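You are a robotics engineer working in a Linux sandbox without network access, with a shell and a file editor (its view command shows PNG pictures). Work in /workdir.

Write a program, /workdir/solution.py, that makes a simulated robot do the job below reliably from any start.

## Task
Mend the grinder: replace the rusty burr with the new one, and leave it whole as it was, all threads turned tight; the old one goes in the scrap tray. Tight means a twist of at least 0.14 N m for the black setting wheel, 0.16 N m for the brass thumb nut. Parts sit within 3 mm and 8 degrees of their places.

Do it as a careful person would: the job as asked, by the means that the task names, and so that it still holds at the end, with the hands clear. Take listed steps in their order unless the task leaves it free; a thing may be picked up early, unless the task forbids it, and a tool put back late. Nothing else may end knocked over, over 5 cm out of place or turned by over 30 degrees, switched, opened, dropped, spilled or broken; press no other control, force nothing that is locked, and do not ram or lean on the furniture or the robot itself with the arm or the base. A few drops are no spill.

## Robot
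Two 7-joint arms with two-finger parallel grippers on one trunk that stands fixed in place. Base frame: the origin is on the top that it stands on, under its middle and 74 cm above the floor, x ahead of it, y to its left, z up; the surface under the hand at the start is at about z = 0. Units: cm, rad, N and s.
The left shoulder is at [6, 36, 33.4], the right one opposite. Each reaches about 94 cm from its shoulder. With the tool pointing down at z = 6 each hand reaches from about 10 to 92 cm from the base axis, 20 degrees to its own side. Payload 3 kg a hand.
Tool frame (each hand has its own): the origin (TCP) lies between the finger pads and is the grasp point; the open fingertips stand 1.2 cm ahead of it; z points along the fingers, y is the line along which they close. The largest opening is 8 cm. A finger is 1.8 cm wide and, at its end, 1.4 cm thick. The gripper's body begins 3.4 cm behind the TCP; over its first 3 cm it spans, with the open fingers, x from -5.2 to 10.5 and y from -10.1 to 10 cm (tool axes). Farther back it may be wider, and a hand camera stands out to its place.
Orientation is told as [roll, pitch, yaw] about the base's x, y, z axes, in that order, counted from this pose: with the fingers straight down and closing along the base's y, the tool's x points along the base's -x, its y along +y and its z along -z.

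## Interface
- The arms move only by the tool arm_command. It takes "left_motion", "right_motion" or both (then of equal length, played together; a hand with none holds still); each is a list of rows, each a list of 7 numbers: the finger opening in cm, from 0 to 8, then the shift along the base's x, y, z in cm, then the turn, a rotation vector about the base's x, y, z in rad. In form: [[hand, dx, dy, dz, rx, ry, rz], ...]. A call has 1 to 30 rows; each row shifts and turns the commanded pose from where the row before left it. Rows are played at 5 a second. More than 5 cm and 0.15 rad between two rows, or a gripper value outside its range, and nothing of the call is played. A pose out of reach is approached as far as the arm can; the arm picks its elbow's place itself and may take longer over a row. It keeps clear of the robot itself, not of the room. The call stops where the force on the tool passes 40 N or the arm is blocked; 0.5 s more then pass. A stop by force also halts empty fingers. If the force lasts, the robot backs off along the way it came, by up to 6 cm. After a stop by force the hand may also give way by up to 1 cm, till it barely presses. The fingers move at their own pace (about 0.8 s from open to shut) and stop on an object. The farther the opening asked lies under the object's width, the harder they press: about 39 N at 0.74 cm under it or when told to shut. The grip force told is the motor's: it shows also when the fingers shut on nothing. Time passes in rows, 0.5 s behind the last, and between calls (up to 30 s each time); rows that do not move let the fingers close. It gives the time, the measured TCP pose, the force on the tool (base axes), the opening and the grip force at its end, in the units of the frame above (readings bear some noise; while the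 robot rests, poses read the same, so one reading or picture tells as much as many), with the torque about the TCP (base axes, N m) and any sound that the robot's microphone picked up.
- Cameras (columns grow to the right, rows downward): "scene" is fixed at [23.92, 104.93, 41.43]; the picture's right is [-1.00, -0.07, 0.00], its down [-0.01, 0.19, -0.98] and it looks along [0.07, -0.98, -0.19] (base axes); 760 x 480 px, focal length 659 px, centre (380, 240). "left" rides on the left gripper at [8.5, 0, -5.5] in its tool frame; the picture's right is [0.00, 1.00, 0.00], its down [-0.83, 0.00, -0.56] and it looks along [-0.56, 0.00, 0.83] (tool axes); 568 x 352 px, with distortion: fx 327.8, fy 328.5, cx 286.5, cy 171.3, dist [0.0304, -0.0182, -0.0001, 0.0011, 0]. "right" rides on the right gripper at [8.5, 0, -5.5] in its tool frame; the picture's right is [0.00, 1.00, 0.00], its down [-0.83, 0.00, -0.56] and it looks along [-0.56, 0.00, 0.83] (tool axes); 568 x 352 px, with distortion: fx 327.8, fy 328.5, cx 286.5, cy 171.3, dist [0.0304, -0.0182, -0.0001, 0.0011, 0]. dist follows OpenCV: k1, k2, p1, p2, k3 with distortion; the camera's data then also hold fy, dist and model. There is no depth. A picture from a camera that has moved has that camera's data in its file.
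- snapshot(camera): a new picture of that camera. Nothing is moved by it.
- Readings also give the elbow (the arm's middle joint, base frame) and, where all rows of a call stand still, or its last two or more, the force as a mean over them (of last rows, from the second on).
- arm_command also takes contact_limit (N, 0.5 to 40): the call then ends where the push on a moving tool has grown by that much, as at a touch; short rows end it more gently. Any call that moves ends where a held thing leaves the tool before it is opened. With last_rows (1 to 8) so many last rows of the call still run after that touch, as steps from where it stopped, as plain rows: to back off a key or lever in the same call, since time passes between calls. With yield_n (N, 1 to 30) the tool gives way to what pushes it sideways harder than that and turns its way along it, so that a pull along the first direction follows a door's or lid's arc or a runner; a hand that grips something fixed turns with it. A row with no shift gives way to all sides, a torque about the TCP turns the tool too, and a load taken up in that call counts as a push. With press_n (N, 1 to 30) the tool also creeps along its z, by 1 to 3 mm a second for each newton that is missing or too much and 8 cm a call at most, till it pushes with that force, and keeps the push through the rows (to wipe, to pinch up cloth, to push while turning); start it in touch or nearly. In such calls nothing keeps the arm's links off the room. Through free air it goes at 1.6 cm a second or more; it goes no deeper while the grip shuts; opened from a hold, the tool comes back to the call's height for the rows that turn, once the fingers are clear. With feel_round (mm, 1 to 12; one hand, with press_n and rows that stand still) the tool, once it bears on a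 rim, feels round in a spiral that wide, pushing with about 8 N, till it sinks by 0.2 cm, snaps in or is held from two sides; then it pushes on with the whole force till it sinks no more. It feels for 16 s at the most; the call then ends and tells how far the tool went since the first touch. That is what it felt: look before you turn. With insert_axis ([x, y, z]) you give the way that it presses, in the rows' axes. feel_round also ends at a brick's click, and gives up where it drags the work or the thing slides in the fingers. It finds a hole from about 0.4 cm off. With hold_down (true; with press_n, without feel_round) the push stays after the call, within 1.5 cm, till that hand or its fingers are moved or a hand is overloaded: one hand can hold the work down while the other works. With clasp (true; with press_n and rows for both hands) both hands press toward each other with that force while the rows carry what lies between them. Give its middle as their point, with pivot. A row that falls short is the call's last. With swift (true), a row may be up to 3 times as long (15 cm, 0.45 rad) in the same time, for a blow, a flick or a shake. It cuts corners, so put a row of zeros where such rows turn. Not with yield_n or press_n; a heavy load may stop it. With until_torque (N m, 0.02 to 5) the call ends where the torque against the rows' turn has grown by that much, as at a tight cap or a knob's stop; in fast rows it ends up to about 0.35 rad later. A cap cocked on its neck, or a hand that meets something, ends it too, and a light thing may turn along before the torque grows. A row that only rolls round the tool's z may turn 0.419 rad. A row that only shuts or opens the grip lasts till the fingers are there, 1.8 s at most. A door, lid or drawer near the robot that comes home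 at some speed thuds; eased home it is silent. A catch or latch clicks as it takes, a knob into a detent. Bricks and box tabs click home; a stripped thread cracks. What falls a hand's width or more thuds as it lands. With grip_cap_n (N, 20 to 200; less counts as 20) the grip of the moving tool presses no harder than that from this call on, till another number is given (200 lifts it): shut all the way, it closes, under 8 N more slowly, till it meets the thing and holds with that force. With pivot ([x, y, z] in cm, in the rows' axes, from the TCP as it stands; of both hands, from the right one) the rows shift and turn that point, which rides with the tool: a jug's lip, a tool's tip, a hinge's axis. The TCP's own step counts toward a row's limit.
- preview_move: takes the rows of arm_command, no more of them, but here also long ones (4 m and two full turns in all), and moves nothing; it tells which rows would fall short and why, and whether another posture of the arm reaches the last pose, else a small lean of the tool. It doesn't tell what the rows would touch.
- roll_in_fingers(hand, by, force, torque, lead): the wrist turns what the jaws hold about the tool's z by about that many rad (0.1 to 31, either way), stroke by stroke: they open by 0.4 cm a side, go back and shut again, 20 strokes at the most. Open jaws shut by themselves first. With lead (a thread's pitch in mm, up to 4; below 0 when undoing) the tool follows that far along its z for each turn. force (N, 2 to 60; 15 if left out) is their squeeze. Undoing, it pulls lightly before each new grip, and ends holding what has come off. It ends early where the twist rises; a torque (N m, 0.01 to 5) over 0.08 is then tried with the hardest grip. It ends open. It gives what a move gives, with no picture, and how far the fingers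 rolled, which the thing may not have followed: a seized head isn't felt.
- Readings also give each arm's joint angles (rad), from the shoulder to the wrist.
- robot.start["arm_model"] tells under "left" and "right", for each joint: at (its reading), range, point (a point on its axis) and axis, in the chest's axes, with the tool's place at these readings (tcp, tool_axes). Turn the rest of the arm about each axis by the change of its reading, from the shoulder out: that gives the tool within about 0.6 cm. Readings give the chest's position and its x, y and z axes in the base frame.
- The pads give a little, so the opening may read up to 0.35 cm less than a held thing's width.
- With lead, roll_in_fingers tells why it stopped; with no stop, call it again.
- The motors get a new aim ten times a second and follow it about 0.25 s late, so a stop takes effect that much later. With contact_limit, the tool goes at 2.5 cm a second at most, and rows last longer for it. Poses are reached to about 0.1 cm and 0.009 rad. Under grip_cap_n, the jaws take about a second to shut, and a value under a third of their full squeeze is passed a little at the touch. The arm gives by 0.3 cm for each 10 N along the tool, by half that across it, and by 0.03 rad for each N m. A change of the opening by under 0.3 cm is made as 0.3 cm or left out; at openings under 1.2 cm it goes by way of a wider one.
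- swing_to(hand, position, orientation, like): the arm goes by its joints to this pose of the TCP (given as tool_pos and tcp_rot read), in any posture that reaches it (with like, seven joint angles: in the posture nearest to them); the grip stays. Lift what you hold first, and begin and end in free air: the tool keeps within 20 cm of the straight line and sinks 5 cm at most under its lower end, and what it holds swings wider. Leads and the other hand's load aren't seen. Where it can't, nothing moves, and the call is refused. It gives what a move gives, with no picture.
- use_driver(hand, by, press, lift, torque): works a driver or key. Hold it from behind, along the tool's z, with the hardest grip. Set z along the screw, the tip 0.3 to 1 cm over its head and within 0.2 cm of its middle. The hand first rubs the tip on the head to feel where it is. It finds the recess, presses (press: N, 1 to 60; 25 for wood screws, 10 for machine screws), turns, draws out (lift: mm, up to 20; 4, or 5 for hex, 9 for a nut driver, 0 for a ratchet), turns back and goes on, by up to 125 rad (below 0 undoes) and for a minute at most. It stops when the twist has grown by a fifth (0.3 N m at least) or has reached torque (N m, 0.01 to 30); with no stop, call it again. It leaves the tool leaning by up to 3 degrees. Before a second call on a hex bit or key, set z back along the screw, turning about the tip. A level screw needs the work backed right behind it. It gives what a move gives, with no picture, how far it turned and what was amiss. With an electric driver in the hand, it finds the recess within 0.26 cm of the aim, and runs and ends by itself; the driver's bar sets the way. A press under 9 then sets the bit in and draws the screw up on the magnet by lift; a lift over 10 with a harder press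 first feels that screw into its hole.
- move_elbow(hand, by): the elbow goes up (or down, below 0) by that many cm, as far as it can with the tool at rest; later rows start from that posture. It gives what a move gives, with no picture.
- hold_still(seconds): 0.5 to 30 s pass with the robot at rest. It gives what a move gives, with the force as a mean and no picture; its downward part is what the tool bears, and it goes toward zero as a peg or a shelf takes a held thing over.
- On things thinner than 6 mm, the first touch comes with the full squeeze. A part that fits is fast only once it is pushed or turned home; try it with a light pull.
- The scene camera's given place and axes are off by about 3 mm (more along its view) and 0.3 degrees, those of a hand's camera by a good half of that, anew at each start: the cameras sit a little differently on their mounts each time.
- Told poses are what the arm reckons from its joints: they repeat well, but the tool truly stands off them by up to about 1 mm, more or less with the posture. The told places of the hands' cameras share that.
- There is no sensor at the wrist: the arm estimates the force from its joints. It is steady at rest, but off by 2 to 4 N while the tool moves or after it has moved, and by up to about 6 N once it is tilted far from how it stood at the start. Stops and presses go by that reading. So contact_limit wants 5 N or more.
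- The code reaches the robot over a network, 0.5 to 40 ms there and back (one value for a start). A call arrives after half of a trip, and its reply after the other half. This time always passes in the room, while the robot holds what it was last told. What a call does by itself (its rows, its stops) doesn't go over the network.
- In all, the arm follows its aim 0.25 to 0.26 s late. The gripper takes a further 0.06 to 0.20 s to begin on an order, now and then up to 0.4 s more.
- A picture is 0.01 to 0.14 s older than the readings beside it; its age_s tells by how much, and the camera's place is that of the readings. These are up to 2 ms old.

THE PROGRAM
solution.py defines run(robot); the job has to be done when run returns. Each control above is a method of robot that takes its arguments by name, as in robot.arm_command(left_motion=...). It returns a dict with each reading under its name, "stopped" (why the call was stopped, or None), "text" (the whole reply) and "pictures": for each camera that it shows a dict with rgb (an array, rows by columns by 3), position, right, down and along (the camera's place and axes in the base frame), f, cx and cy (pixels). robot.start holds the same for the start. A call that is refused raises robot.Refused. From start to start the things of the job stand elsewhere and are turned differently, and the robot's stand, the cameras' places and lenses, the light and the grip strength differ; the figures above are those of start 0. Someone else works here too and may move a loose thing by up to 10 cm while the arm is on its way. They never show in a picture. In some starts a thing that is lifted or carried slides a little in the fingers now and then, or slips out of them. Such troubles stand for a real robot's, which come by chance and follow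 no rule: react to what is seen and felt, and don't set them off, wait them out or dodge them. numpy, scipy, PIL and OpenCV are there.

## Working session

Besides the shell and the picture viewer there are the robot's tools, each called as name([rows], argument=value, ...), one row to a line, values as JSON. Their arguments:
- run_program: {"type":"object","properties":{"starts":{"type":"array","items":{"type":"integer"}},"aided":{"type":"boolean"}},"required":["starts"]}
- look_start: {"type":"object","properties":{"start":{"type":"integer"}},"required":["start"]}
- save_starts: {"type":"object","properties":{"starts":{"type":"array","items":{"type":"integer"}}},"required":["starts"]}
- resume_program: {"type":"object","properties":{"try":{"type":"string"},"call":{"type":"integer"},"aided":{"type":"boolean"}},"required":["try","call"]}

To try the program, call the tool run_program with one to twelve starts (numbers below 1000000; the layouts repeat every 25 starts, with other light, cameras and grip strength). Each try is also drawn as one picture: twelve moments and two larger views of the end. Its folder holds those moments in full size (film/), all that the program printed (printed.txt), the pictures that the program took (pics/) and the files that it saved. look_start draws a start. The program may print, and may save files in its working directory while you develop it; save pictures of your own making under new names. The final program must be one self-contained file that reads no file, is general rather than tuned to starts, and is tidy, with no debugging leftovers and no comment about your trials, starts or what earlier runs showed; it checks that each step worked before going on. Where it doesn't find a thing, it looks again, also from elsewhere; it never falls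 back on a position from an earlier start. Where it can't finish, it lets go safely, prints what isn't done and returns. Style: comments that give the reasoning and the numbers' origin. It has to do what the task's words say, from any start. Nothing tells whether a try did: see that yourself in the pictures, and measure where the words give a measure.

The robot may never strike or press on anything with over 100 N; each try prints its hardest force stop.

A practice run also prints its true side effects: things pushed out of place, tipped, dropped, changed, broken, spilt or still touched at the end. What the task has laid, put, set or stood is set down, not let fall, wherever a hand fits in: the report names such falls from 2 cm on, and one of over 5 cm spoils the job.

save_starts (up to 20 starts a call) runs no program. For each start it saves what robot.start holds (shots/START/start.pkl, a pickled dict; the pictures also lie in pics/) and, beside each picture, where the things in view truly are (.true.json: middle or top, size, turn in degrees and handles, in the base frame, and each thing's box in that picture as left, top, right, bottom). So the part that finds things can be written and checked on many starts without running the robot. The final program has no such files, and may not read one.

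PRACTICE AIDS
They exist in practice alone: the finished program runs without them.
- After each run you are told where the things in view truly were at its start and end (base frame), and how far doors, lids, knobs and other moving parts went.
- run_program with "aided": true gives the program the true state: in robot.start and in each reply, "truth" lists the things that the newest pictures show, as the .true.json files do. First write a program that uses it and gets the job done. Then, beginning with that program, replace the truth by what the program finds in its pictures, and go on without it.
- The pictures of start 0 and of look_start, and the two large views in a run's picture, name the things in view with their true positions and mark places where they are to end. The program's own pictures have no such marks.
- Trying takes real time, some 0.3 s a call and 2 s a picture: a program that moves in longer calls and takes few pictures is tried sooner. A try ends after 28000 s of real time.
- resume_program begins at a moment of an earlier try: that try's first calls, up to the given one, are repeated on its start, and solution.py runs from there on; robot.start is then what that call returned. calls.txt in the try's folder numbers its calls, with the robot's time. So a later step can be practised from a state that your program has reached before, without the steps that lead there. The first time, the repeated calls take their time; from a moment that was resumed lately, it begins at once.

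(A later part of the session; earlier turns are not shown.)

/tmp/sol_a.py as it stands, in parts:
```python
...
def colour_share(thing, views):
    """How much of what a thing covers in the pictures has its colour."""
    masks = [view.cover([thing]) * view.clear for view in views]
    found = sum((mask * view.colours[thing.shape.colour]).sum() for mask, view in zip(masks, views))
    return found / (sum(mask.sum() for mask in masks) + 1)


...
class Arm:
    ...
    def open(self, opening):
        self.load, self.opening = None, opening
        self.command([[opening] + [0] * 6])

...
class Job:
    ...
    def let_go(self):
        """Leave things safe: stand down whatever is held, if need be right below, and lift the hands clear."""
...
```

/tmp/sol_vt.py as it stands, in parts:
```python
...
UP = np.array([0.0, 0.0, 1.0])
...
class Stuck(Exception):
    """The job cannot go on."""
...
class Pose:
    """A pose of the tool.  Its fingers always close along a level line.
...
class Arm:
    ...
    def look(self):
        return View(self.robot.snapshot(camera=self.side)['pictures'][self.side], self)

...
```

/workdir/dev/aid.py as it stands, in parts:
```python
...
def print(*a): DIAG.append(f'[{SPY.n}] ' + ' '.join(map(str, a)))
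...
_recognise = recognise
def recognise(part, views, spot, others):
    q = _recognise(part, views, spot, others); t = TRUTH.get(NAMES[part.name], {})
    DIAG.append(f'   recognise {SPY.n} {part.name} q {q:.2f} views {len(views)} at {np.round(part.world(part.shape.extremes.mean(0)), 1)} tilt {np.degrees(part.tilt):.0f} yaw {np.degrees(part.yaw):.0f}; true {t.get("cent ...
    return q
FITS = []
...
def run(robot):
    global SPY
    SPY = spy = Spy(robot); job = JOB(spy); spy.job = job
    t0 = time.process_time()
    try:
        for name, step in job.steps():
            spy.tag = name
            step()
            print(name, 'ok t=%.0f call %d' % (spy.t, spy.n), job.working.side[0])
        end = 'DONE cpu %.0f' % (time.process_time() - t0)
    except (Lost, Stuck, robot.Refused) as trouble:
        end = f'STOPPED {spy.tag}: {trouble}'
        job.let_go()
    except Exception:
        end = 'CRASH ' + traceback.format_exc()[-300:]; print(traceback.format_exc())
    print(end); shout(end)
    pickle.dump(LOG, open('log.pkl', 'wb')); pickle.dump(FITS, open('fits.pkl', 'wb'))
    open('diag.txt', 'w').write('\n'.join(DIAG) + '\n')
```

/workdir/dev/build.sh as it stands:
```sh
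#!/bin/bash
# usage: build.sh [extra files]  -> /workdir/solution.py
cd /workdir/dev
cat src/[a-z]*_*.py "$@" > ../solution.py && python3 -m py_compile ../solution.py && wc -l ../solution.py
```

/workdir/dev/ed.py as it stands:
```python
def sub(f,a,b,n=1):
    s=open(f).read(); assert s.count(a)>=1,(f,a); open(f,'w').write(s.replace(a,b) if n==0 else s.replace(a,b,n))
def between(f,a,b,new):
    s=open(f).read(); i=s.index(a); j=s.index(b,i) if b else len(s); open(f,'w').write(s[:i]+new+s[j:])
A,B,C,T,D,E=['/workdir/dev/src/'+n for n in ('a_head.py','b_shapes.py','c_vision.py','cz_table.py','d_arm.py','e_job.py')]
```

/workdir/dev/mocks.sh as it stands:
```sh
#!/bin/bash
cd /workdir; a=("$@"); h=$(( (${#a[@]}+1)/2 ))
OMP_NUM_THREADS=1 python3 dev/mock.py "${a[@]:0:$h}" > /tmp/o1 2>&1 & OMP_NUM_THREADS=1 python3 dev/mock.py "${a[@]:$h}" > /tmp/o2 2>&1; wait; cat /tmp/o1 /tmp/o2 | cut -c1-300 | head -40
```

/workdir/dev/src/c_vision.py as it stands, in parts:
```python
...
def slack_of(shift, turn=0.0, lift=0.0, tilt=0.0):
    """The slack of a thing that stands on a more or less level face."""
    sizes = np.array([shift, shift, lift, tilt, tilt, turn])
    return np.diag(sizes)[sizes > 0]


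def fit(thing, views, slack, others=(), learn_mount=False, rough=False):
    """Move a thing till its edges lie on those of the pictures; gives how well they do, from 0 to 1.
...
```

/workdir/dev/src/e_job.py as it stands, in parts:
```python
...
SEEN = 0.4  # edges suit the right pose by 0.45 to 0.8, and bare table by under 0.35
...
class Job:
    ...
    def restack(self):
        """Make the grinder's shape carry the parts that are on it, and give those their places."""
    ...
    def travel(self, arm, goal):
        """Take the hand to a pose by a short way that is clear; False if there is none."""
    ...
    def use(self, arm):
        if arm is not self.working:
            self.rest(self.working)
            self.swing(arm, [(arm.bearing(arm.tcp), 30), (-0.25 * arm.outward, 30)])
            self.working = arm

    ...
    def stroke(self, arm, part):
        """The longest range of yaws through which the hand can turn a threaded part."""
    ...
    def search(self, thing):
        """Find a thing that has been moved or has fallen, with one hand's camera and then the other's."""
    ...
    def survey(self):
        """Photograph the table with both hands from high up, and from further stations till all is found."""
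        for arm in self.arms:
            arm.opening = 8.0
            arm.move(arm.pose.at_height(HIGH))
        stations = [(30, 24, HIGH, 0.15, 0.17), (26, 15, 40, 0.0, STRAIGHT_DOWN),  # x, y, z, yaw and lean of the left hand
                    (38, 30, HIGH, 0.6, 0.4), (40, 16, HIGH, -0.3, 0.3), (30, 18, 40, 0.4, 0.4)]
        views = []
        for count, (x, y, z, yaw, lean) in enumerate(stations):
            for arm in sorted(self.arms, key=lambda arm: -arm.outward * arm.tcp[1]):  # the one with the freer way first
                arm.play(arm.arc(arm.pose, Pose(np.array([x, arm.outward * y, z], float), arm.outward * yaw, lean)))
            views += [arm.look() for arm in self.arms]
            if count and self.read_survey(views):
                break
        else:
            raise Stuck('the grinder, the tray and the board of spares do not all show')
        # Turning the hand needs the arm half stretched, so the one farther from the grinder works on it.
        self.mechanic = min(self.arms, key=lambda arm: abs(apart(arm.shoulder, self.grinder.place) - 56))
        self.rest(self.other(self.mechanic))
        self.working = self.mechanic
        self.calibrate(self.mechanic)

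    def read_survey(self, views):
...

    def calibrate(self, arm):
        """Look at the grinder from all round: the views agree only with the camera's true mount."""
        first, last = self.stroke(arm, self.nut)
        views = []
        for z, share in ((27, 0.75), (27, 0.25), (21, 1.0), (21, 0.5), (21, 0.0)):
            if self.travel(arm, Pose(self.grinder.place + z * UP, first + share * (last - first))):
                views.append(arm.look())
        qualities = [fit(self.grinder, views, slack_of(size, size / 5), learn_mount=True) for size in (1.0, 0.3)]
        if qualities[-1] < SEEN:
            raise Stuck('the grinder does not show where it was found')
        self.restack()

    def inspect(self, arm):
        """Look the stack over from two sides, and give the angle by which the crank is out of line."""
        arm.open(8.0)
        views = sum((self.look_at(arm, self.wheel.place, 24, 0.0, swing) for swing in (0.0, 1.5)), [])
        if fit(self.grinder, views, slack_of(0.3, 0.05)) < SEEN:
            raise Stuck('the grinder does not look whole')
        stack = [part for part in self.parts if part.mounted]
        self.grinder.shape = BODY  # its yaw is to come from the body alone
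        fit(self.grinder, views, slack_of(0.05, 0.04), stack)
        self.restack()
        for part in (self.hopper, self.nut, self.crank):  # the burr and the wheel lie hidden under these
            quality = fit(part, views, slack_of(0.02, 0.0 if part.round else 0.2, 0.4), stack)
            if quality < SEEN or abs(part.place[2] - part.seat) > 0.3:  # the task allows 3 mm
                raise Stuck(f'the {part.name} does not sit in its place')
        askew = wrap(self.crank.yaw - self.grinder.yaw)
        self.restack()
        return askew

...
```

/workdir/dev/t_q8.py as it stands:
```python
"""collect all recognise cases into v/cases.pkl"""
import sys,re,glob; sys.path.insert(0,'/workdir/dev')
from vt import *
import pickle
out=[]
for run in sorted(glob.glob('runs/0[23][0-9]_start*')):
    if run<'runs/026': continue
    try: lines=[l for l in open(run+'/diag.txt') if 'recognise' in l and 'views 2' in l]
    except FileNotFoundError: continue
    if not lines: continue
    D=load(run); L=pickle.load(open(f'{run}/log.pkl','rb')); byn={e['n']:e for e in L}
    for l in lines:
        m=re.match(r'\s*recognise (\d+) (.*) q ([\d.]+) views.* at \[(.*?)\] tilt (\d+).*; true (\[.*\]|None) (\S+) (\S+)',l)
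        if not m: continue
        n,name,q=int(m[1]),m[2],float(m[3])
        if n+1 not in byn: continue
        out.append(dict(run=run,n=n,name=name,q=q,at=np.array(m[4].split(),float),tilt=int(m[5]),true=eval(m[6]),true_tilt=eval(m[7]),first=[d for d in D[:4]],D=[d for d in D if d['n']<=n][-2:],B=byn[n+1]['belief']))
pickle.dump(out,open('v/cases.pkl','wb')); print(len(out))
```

```bash
cd /workdir; python3 - <<'EOF'
import sys; sys.path.insert(0,'/workdir/dev')
from ed import *
sub(E,'''        self.calibrate(self.mechanic)
''','''        if not self.calibrate(self.mechanic):
            self.search(self.grinder)
            self.use(self.mechanic)
            if not self.calibrate(self.mechanic):
                raise Stuck('the grinder does not show where it was found')
''')
between(E,'''    def calibrate(self, arm):''','''    def inspect(self, arm):''','''    def calibrate(self, arm):
        """Look at the grinder from all round; True if the views agree, which they do only with the camera's true mount."""
        first, last = self.stroke(arm, self.nut)
        views = []
        for z, share in ((27, 0.75), (27, 0.25), (21, 1.0), (21, 0.5), (21, 0.0)):
            if self.travel(arm, Pose(self.grinder.place + z * UP, first + share * (last - first))):
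                views.append(arm.look())
        qualities = [fit(self.grinder, views, slack_of(size, size / 5), learn_mount=True) for size in (1.0, 0.3) if views]
        self.restack()
        if not views or qualities[-1] < SEEN:
            arm.mount[:] = 0.0
            return False
        return True

''')
EOF
cat dev/mock.py; cat dev/mocks.sh; python3 -m pyflakes --version
```

```text
"""Kinematic stand-in for the robot with crude pictures, to exercise the code: [DROP=p] python3 mock.py start..."""
import sys, pickle, json, glob, importlib.util, numpy as np, time, os, cv2
from scipy.spatial.transform import Rotation as Rot
spec = importlib.util.spec_from_file_location('sol', os.environ.get('SOL', '/workdir/solution.py')); S = importlib.util.module_from_spec(spec); sys.modules['sol']=S; spec.loader.exec_module(S)
os.chdir('/tmp')
sys.path.insert(0, '/workdir/dev'); from data import load
DROP = float(os.environ.get('DROP', 0)); SEED = int(os.environ.get('SEED', 0))
COL = {'grinder': (90, 90, 90), 'scrap tray': (100, 140, 200), 'board': (130, 130, 130), 'thumb nut': (210, 160, 30), 'hopper': (200, 150, 30), 'crank': (170, 170, 170),
       'setting wheel': (50, 50, 50), 'rusty burr': (130, 60, 40), 'new burr': (180, 180, 180)}
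FLIP = np.diag([1., -1, -1])
CAM = np.array([[0, 1, 0], [-.83, 0, -.56], [-.56, 0, .83]]) / [[1], [1.00125], [1.00125]]
class Mock:
    class Refused(Exception): pass
    def __init__(s, n):
        s.start = pickle.load(open(f'/workdir/shots/{n % 25}/start.pkl', 'rb')); s.T = {}; s.rng = np.random.default_rng(n + 1000 * SEED)
        D = load(sorted(glob.glob(f'/workdir/runs/02[0-5]*_start{n}'))[0]); s.pics = {h: [d['pic'] for d in D[:4] if d['side'] == h] for h in ('left', 'right')}
        for f in glob.glob(f'/workdir/shots/{n % 25}/pics/*.true.json'):
            for t in json.load(open(f))['things']: s.T[t['name']] = t
        for d in D[::-1]: s.T.update(d['now'])
        if 'scrap tray' not in s.T: s.T['scrap tray'] = dict(name='scrap tray', centre=s.T['scrap']['top'], yaw=s.T['scrap']['yaw'], tilt=0, foot_top_z=[0, 2.2])
        if 'spares board' not in s.T: s.T['spares board'] = s.T['new burr']
        g = s.T['grinder body']; s.g = np.array(g['centre'][:2]); s.P = {}; s.fixed = []
        for k, sh in (('grinder', S.BODY), ('scrap tray', S.TRAY), ('board', S.BOARD)):
            t = S.Thing(k, sh); t.stand([*s.T[S.NAMES[k]]['centre'][:2], 0], np.radians(s.T[S.NAMES[k]]['yaw'])); s.fixed.append(t)
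        for p in S.make_parts():
            if p.mounted: p.stand([*s.g, p.seat], np.radians(g['yaw']))
            else: p.stand([*s.T['new burr']['centre'][:2], 0.6], 0)
            p.ang = 0.0; s.P[p.name] = p
        s.A = {h: dict(p=np.array(s.start[h + '_tool_pos']), R=Rot.from_euler('xyz', s.start[h + '_tcp_rot']).as_matrix() @ S.TOOL_DOWN, w=8.0, held=None, M=0, F=0) for h in ('left', 'right')}
        s.t = 0; s.drops = []; s.wood = {}
    def reply(s, stopped=None):
        r = dict(stopped=stopped, time_s=s.t)
        for h, a in s.A.items():
            r.update({h + '_tool_pos': list(a['p']), h + '_tcp_rot': list(Rot.from_matrix(a['R'] @ S.TOOL_DOWN).as_euler('xyz')), h + '_width': a['w'], h + '_joint angles': [0] * 7, h + '_elbow': [0] * 3, h + '_moment': [0, 0, a['M']], h + '_ft_force': [0, 0, a['F']]})
        r['truth'] = [dict(name=S.NAMES[p.name], centre=list(np.round(p.world(p.shape.extremes.mean(0)), 1).tolist()), yaw=round(np.degrees(p.yaw)), tilt=round(np.degrees(p.tilt))) for p in s.P.values()]; return r
    def snapshot(s, camera):
        if s.pics[camera]: return dict(pictures={camera: s.pics[camera].pop(0)})
        a = s.A[camera]; eye = a['p'] + a['R'] @ [8.5, 0, -5.5]; ax = a['R'] @ CAM.T
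        cast = next(x for x in S.SPY.job.arms if x.side == camera).cast; gain = np.exp([cast[0], 0, -cast[1]])
        im = np.zeros((352, 568, 3), np.uint8); im[:] = (193, 140, 91)
        def px(P):
            L = (P - eye) @ ax; return np.round((L[:, :2] / np.maximum(L[:, 2:], .5) * 328 + [286.5, 171.3]) * 16).clip(-1e6, 1e6).astype(np.int32)
        items = [(t, k) for t in s.fixed[1:] + s.fixed[:1] for k in range(len(t.shape.corners)) if k < 3]
        items += sorted([(t, k) for t in s.P.values() for k in range(len(t.shape.corners))], key=lambda i: i[0].world(i[0].shape.corners[i[1]].mean(0))[2] + .001 * i[1])
        for t, k in items:
            C = t.world(t.shape.corners[k])
            if ((C - eye) @ ax[:, 2]).min() < 1: continue
            h = cv2.convexHull(px(C)); c = np.array(COL[t.name]); cv2.fillConvexPoly(im, h, (c * (1 - .1 * k)).tolist(), cv2.LINE_AA, 4)
            cv2.polylines(im, [h], True, (c * (.6 - .1 * k)).tolist(), 1, cv2.LINE_AA, 4)
            if k == min(len(t.shape.corners), 3) - 1:
                for rim in t.shape.rims:
                    if ((eye - t.world(rim[0])) @ t.turn[:, 2] > 0) == (rim[0, 2] > .3): cv2.polylines(im, [px(t.world(rim))], True, (c * .5).tolist(), 1, cv2.LINE_AA, 4)
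        im = np.clip(im * gain + s.rng.normal(0, 1.5, im.shape), 0, 255).astype(np.uint8)
        return dict(truth=s.reply()['truth'], pictures={camera: dict(rgb=im, position=eye, right=ax[:, 0], down=ax[:, 1], along=ax[:, 2], f=328., cx=286.5, cy=171.3)})
    def swing_to(s, hand, position, orientation, like):
        s.A[hand].update(p=np.array(position), R=Rot.from_euler('xyz', orientation).as_matrix() @ S.TOOL_DOWN); return s.reply()
    def move_elbow(s, **kw): return s.reply()
    hold_still = move_elbow
    def preview_move(s, **kw): return {}
    def level(s, p):
        return next((z for t, z in zip(s.fixed[1:], (.4, .6)) if np.abs((p - t.place) @ t.turn)[:2].max() < 4.8), 0)
    def settle(s, p):
        if S.apart(p.place, s.g) < 1: return
        def laid(rest):  # the rest, turned about the vertical, that is nearest to the present turn
            return max((S.turn_about(S.UP, y) @ rest for y in np.radians(np.arange(0, 360, 1))), key=lambda R: R[:, 2] @ p.turn[:, 2] + (.3 if p.holds else .01) * R[:, 0] @ p.turn[:, 0])
        rests = p.rests if p.name != 'setting wheel' else [p.rests[1] if abs(p.turn[2, 2]) < .375 else p.rests[0] if p.turn[2, 2] > 0 else FLIP]
        R = max(map(laid, rests), key=lambda R: R[:, 2] @ p.turn[:, 2]); c = p.shape.extremes.mean(0); w = p.world(c)
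        p.lay(c, np.array([*w[:2], s.level(w)]), R)
    def drop(s, a):
        p = a['held']; a.update(held=None, w=0); j = S.SPY.job
        for k in range(300):
            w = np.array([*a['p'][:2] + s.rng.normal(0, 7 + k / 10, 2), 0])
            if j.table.gap(w[None])[0] > 4 and all(S.apart(w, t.place) > 12 for t in s.fixed) and all(S.apart(w, q.place) > 7 for q in s.P.values() if q is not p) and np.hypot(*w[:2]) > 12 and np.hypot(w[0] - 6, abs(w[1]) - 36) > 15: break
        p.lay(p.shape.extremes.mean(0), w, S.turn_about(S.UP, s.rng.uniform(0, 6.3)) @ (FLIP if p.name == 'setting wheel' and s.rng.random() < float(os.environ.get('FLIP', .4)) else p.rests[s.rng.integers(len(p.rests))]))
        s.drops.append((p.name[:7], np.round(w[:2]).astype(int).tolist(), round(np.degrees(p.tilt)))); S.DIAG.append(f'   DROP {s.drops[-1]}')
    def arm_command(s, **kw):
        h = 'left' if 'left_motion' in kw else 'right'; a = s.A[h]; rows = np.array(kw[h + '_motion']); assert len(rows) <= 30
        s.t += 0.5
        for r in rows:
            s.t += 0.2
            assert np.linalg.norm(r[1:4]) <= 5 and (np.linalg.norm(r[4:]) <= 0.15 or (abs(r[6]) <= .419 and not r[4:6].any())) and 0 <= r[0] <= 8, r
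            if r[0] > 0:
                if a['held']: s.settle(a['held'])
                s.t += 0.6 * (a['w'] != r[0]); a.update(w=r[0], held=None, M=0)
            elif not a['held'] and a['w']:
                d = lambda p: min(np.linalg.norm(p.world(q) - a['p']) for q in (p.grip * S.UP, *p.handles))
                s.t += 0.8; p = min(s.P.values(), key=lambda p: np.linalg.norm(p.place + p.grip * S.UP - a['p']) if S.apart(p.place, s.g) < 1 else d(p))
                if d(p) < 1: a.update(w=p.width, held=p)
                else: a['w'] = 0
            dR = Rot.from_rotvec(r[4:]).as_matrix(); p = a['held']; old = a['p']
            a['p'] = a['p'] + r[1:4]; a['R'] = dR @ a['R']
            if p:
                p.place = a['p'] + dR @ (p.place - old); p.turn = dR @ p.turn
                on = S.apart(p.place, s.g) < 0.3
                if on and p.turn[2, 2] > 0 and p.pitch and p.place[2] < p.seat + p.entry + 0.25:
                    full = p.entry / p.pitch * S.TURN
                    p.ang = np.clip(p.ang + r[6], -1, full); a['M'] = 0.3 * max(0, -p.ang)
                    if p.ang < full: p.place[2] = p.seat + p.entry * p.ang / full
                floor = p.seat + p.entry * (p.ang > 1 and p.turn[2, 2] > 0) if on else s.level(p.place); low = p.place[2] if on and p.turn[2, 2] > 0 else p.world(p.shape.extremes)[:, 2].min()
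                if 'contact_limit' in kw and r[3] < 0 and low < floor:
                    a['p'][2] += floor - low; p.place[2] += floor - low
                    return s.reply('as much as was asked')
                if np.linalg.norm(r[1:4]) > 2 and s.rng.random() < DROP and len(s.drops) < int(os.environ.get('MAXD', 5)) and os.environ.get('ONLY', '') in p.name:
                    s.drop(a); return s.reply('the held thing left the tool')
        return s.reply()
S.Arm.raise_elbow = lambda s: None
if __name__ == '__main__':
    import io, contextlib
    for n in map(int, sys.argv[1:]):
        S.TRUTH.clear(); S.LOG.clear(); S.DIAG.clear(); m = Mock(n); buf = io.StringIO()
        with contextlib.redirect_stdout(buf): S.run(m)
        out = list(S.DIAG); open(f'/tmp/mock{n}.txt', 'w').write('\n'.join(out) + '\n')
        arms = ''.join(l.split()[-1] for l in out if ' ok t=' in l)
        ok = all(S.apart(p.place, m.g) < .3 and abs(p.place[2] - p.seat) < .3 and p.tilt < .1 for k, p in m.P.items() if k != 'rusty burr') and m.level(m.P['rusty burr'].place) == .4
        print(n, arms, 'WHOLE' if ok else 'not whole', out[-1].replace('\n',' ')[-130:], 't', int(m.t), 'calls', len(S.LOG), 'retries', sum('Trying' in l for l in out), m.drops)
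#!/bin/bash
cd /workdir; a=("$@"); h=$(( (${#a[@]}+1)/2 ))
OMP_NUM_THREADS=1 python3 dev/mock.py "${a[@]:0:$h}" > /tmp/o1 2>&1 & OMP_NUM_THREADS=1 python3 dev/mock.py "${a[@]:$h}" > /tmp/o2 2>&1; wait; cat /tmp/o1 /tmp/o2 | cut -c1-300 | head -40
python3.13: No module named pyflakes
```

```bash
cd /workdir; python3 - <<'EOF'
import sys; sys.path.insert(0,'/workdir/dev')
from ed import *
between(E,'''        qualities = [fit(self.grinder, views, slack_of(size, size / 5), learn_mount=True) for size in (1.0, 0.3) if views]''','''    def inspect(self, arm):''','''        for size in (1.0, 0.3):
            if not views or fit(self.grinder, views, slack_of(size, size / 5), learn_mount=True) < SEEN - 0.1 * size:
                arm.mount[:] = 0.0
                return False
        self.restack()
        return True

''')
sub(E,'''        except (Lost, Stuck, robot.Refused) as trouble:
            job.let_go()''','''        except Exception as trouble:  # whatever it is, nothing is to be left hanging in the fingers
            job.let_go()''')
sub(C,'''def recognise(part''','''def recognise(part''')
EOF
sed -i 's/q = _recognise(part, views, spot, others); t/q = _recognise(part, views, spot, others); q += .3 * colour_share(part, views); t/; s/^    return q\nFITS/XX/' dev/aid.py; python3 - <<'EOF'
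s=open('/workdir/dev/aid.py').read()
s=s.replace("q = _recognise(part, views, spot, others); q += .3 * colour_share(part, views); t","e = _recognise(part, views, spot, others); q = e + .3 * colour_share(part, views); t").replace('''{t.get("yaw")}')
    return q''','''{t.get("yaw")} edges {e:.2f}')
    return e''')
open('/workdir/dev/aid.py','w').write(s)
EOF
grep -n "_recognise" -A2 dev/aid.py | cut -c1-200 | tail -4
cat > dev/unused.py <<'EOF'
import ast,re,collections
src=open('/workdir/solution.py').read(); tree=ast.parse(src)
words=collections.Counter(re.findall(r'[A-Za-z_]\w*',re.sub(r'#.*|"""[\s\S]*?"""','',src)))
defs=set()
for n in ast.walk(tree):
    if isinstance(n,(ast.FunctionDef,ast.ClassDef)): defs.add(n.name)
    if isinstance(n,ast.Name) and isinstance(n.ctx,ast.Store): defs.add(n.id)
    if isinstance(n,ast.Attribute) and isinstance(n.ctx,ast.Store): defs.add(n.attr)
    if isinstance(n,ast.alias): defs.add(n.asname or n.name)
    if isinstance(n,ast.arg): defs.add(n.arg)
print('once:',[d for d in defs if words[d]<2])
for f in ast.walk(tree):
    if isinstance(f,ast.FunctionDef):
        st={n.id for n in ast.walk(f) if isinstance(n,ast.Name) and isinstance(n.ctx,ast.Store)}|{a.arg for a in f.args.args}
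        ld={n.id for n in ast.walk(f) if isinstance(n,ast.Name) and isinstance(n.ctx,ast.Load)}
        if st-ld-{'_','self'}: print(f.name,st-ld-{'_','self'})
L=src.split('\n'); print(len(L),'lines; over 120:',sum(len(l)>120 for l in L),'over 135:',sum(len(l)>135 for l in L),'max',max(map(len,L)))
EOF
dev/build.sh; python3 dev/unused.py; dev/build.sh aid.py; cp solution.py /tmp/sol_a.py; time SOL=/tmp/sol_a.py DROP=0.02 SEED=7 dev/mocks.sh 26 35 40 44
```

```text
51-def recognise(part, views, spot, others):
52:    e = _recognise(part, views, spot, others); q = e + .3 * colour_share(part, views); t = TRUTH.get(NAMES[part.name], {})
53-    DIAG.append(f'   recognise {SPY.n} {part.name} q {q:.2f} views {len(views)} at {np.round(part.world(part.shape.extremes.mean(0)), 1)} tilt {np.degrees(part.tilt):.0f} yaw {np.degrees(part.yaw):
54-    return e
1874 ../solution.py
once: ['run']
1875 lines; over 120: 34 over 135: 2 max 143
1948 ../solution.py
26 llllllllllll WHOLE [762] DONE cpu 214 t 891 calls 762 retries 12 [('crank', [44, -17], 2), ('setting', [18, -18], 180), ('setting', [35, -21], 0), ('setting', [35, -23], 180)]
35 rrrrrrlrrrrr WHOLE [691] DONE cpu 147 t 822 calls 691 retries 8 [('crank', [4, 15], 2), ('rusty b', [38, -4], 180), ('rusty b', [48, -28], 120), ('rusty b', [36, -2], 120)]
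40 lllllrrlllll WHOLE [621] DONE cpu 140 t 783 calls 621 retries 5 [('hopper', [6, -13], 83), ('hopper', [32, -4], 180)]
44 rrrrrrlr not whole [354] STOPPED put on the setting wheel tight: no hand can get at the setting wheel t 443 calls 354 retries 2 [('setting', [16, 5], 180), ('setting', [8, 21], 90)]
real	6m4.150s
user	9m0.982s
sys	0m6.478s
```

```bash
cd /workdir; dev/build.sh; rm -rf /tmp/src_030; cp -r dev/src /tmp/src_030; cp solution.py /tmp/clean_030.py; tail -15 solution.py; grep -c "truth\|pickle\|open(" solution.py; grep -n "truth\|pickle" solution.py | head
```

```text
1874 ../solution.py
            except (Lost, Stuck, self.robot.Refused) as trouble:
                print(f'While letting go: {trouble}.')


def run(robot):
    job = Job(robot)
    steps = list(job.steps())
    for done, (_, step) in enumerate(steps):
        try:
            step()
        except Exception as trouble:  # whatever it is, nothing is to be left hanging in the fingers
            job.let_go()
            print(f'Stopped: {trouble}.  Not done: ' + '; '.join(name for name, _ in steps[done:]) + '.')
            return
    print('The grinder is mended.')
7
```

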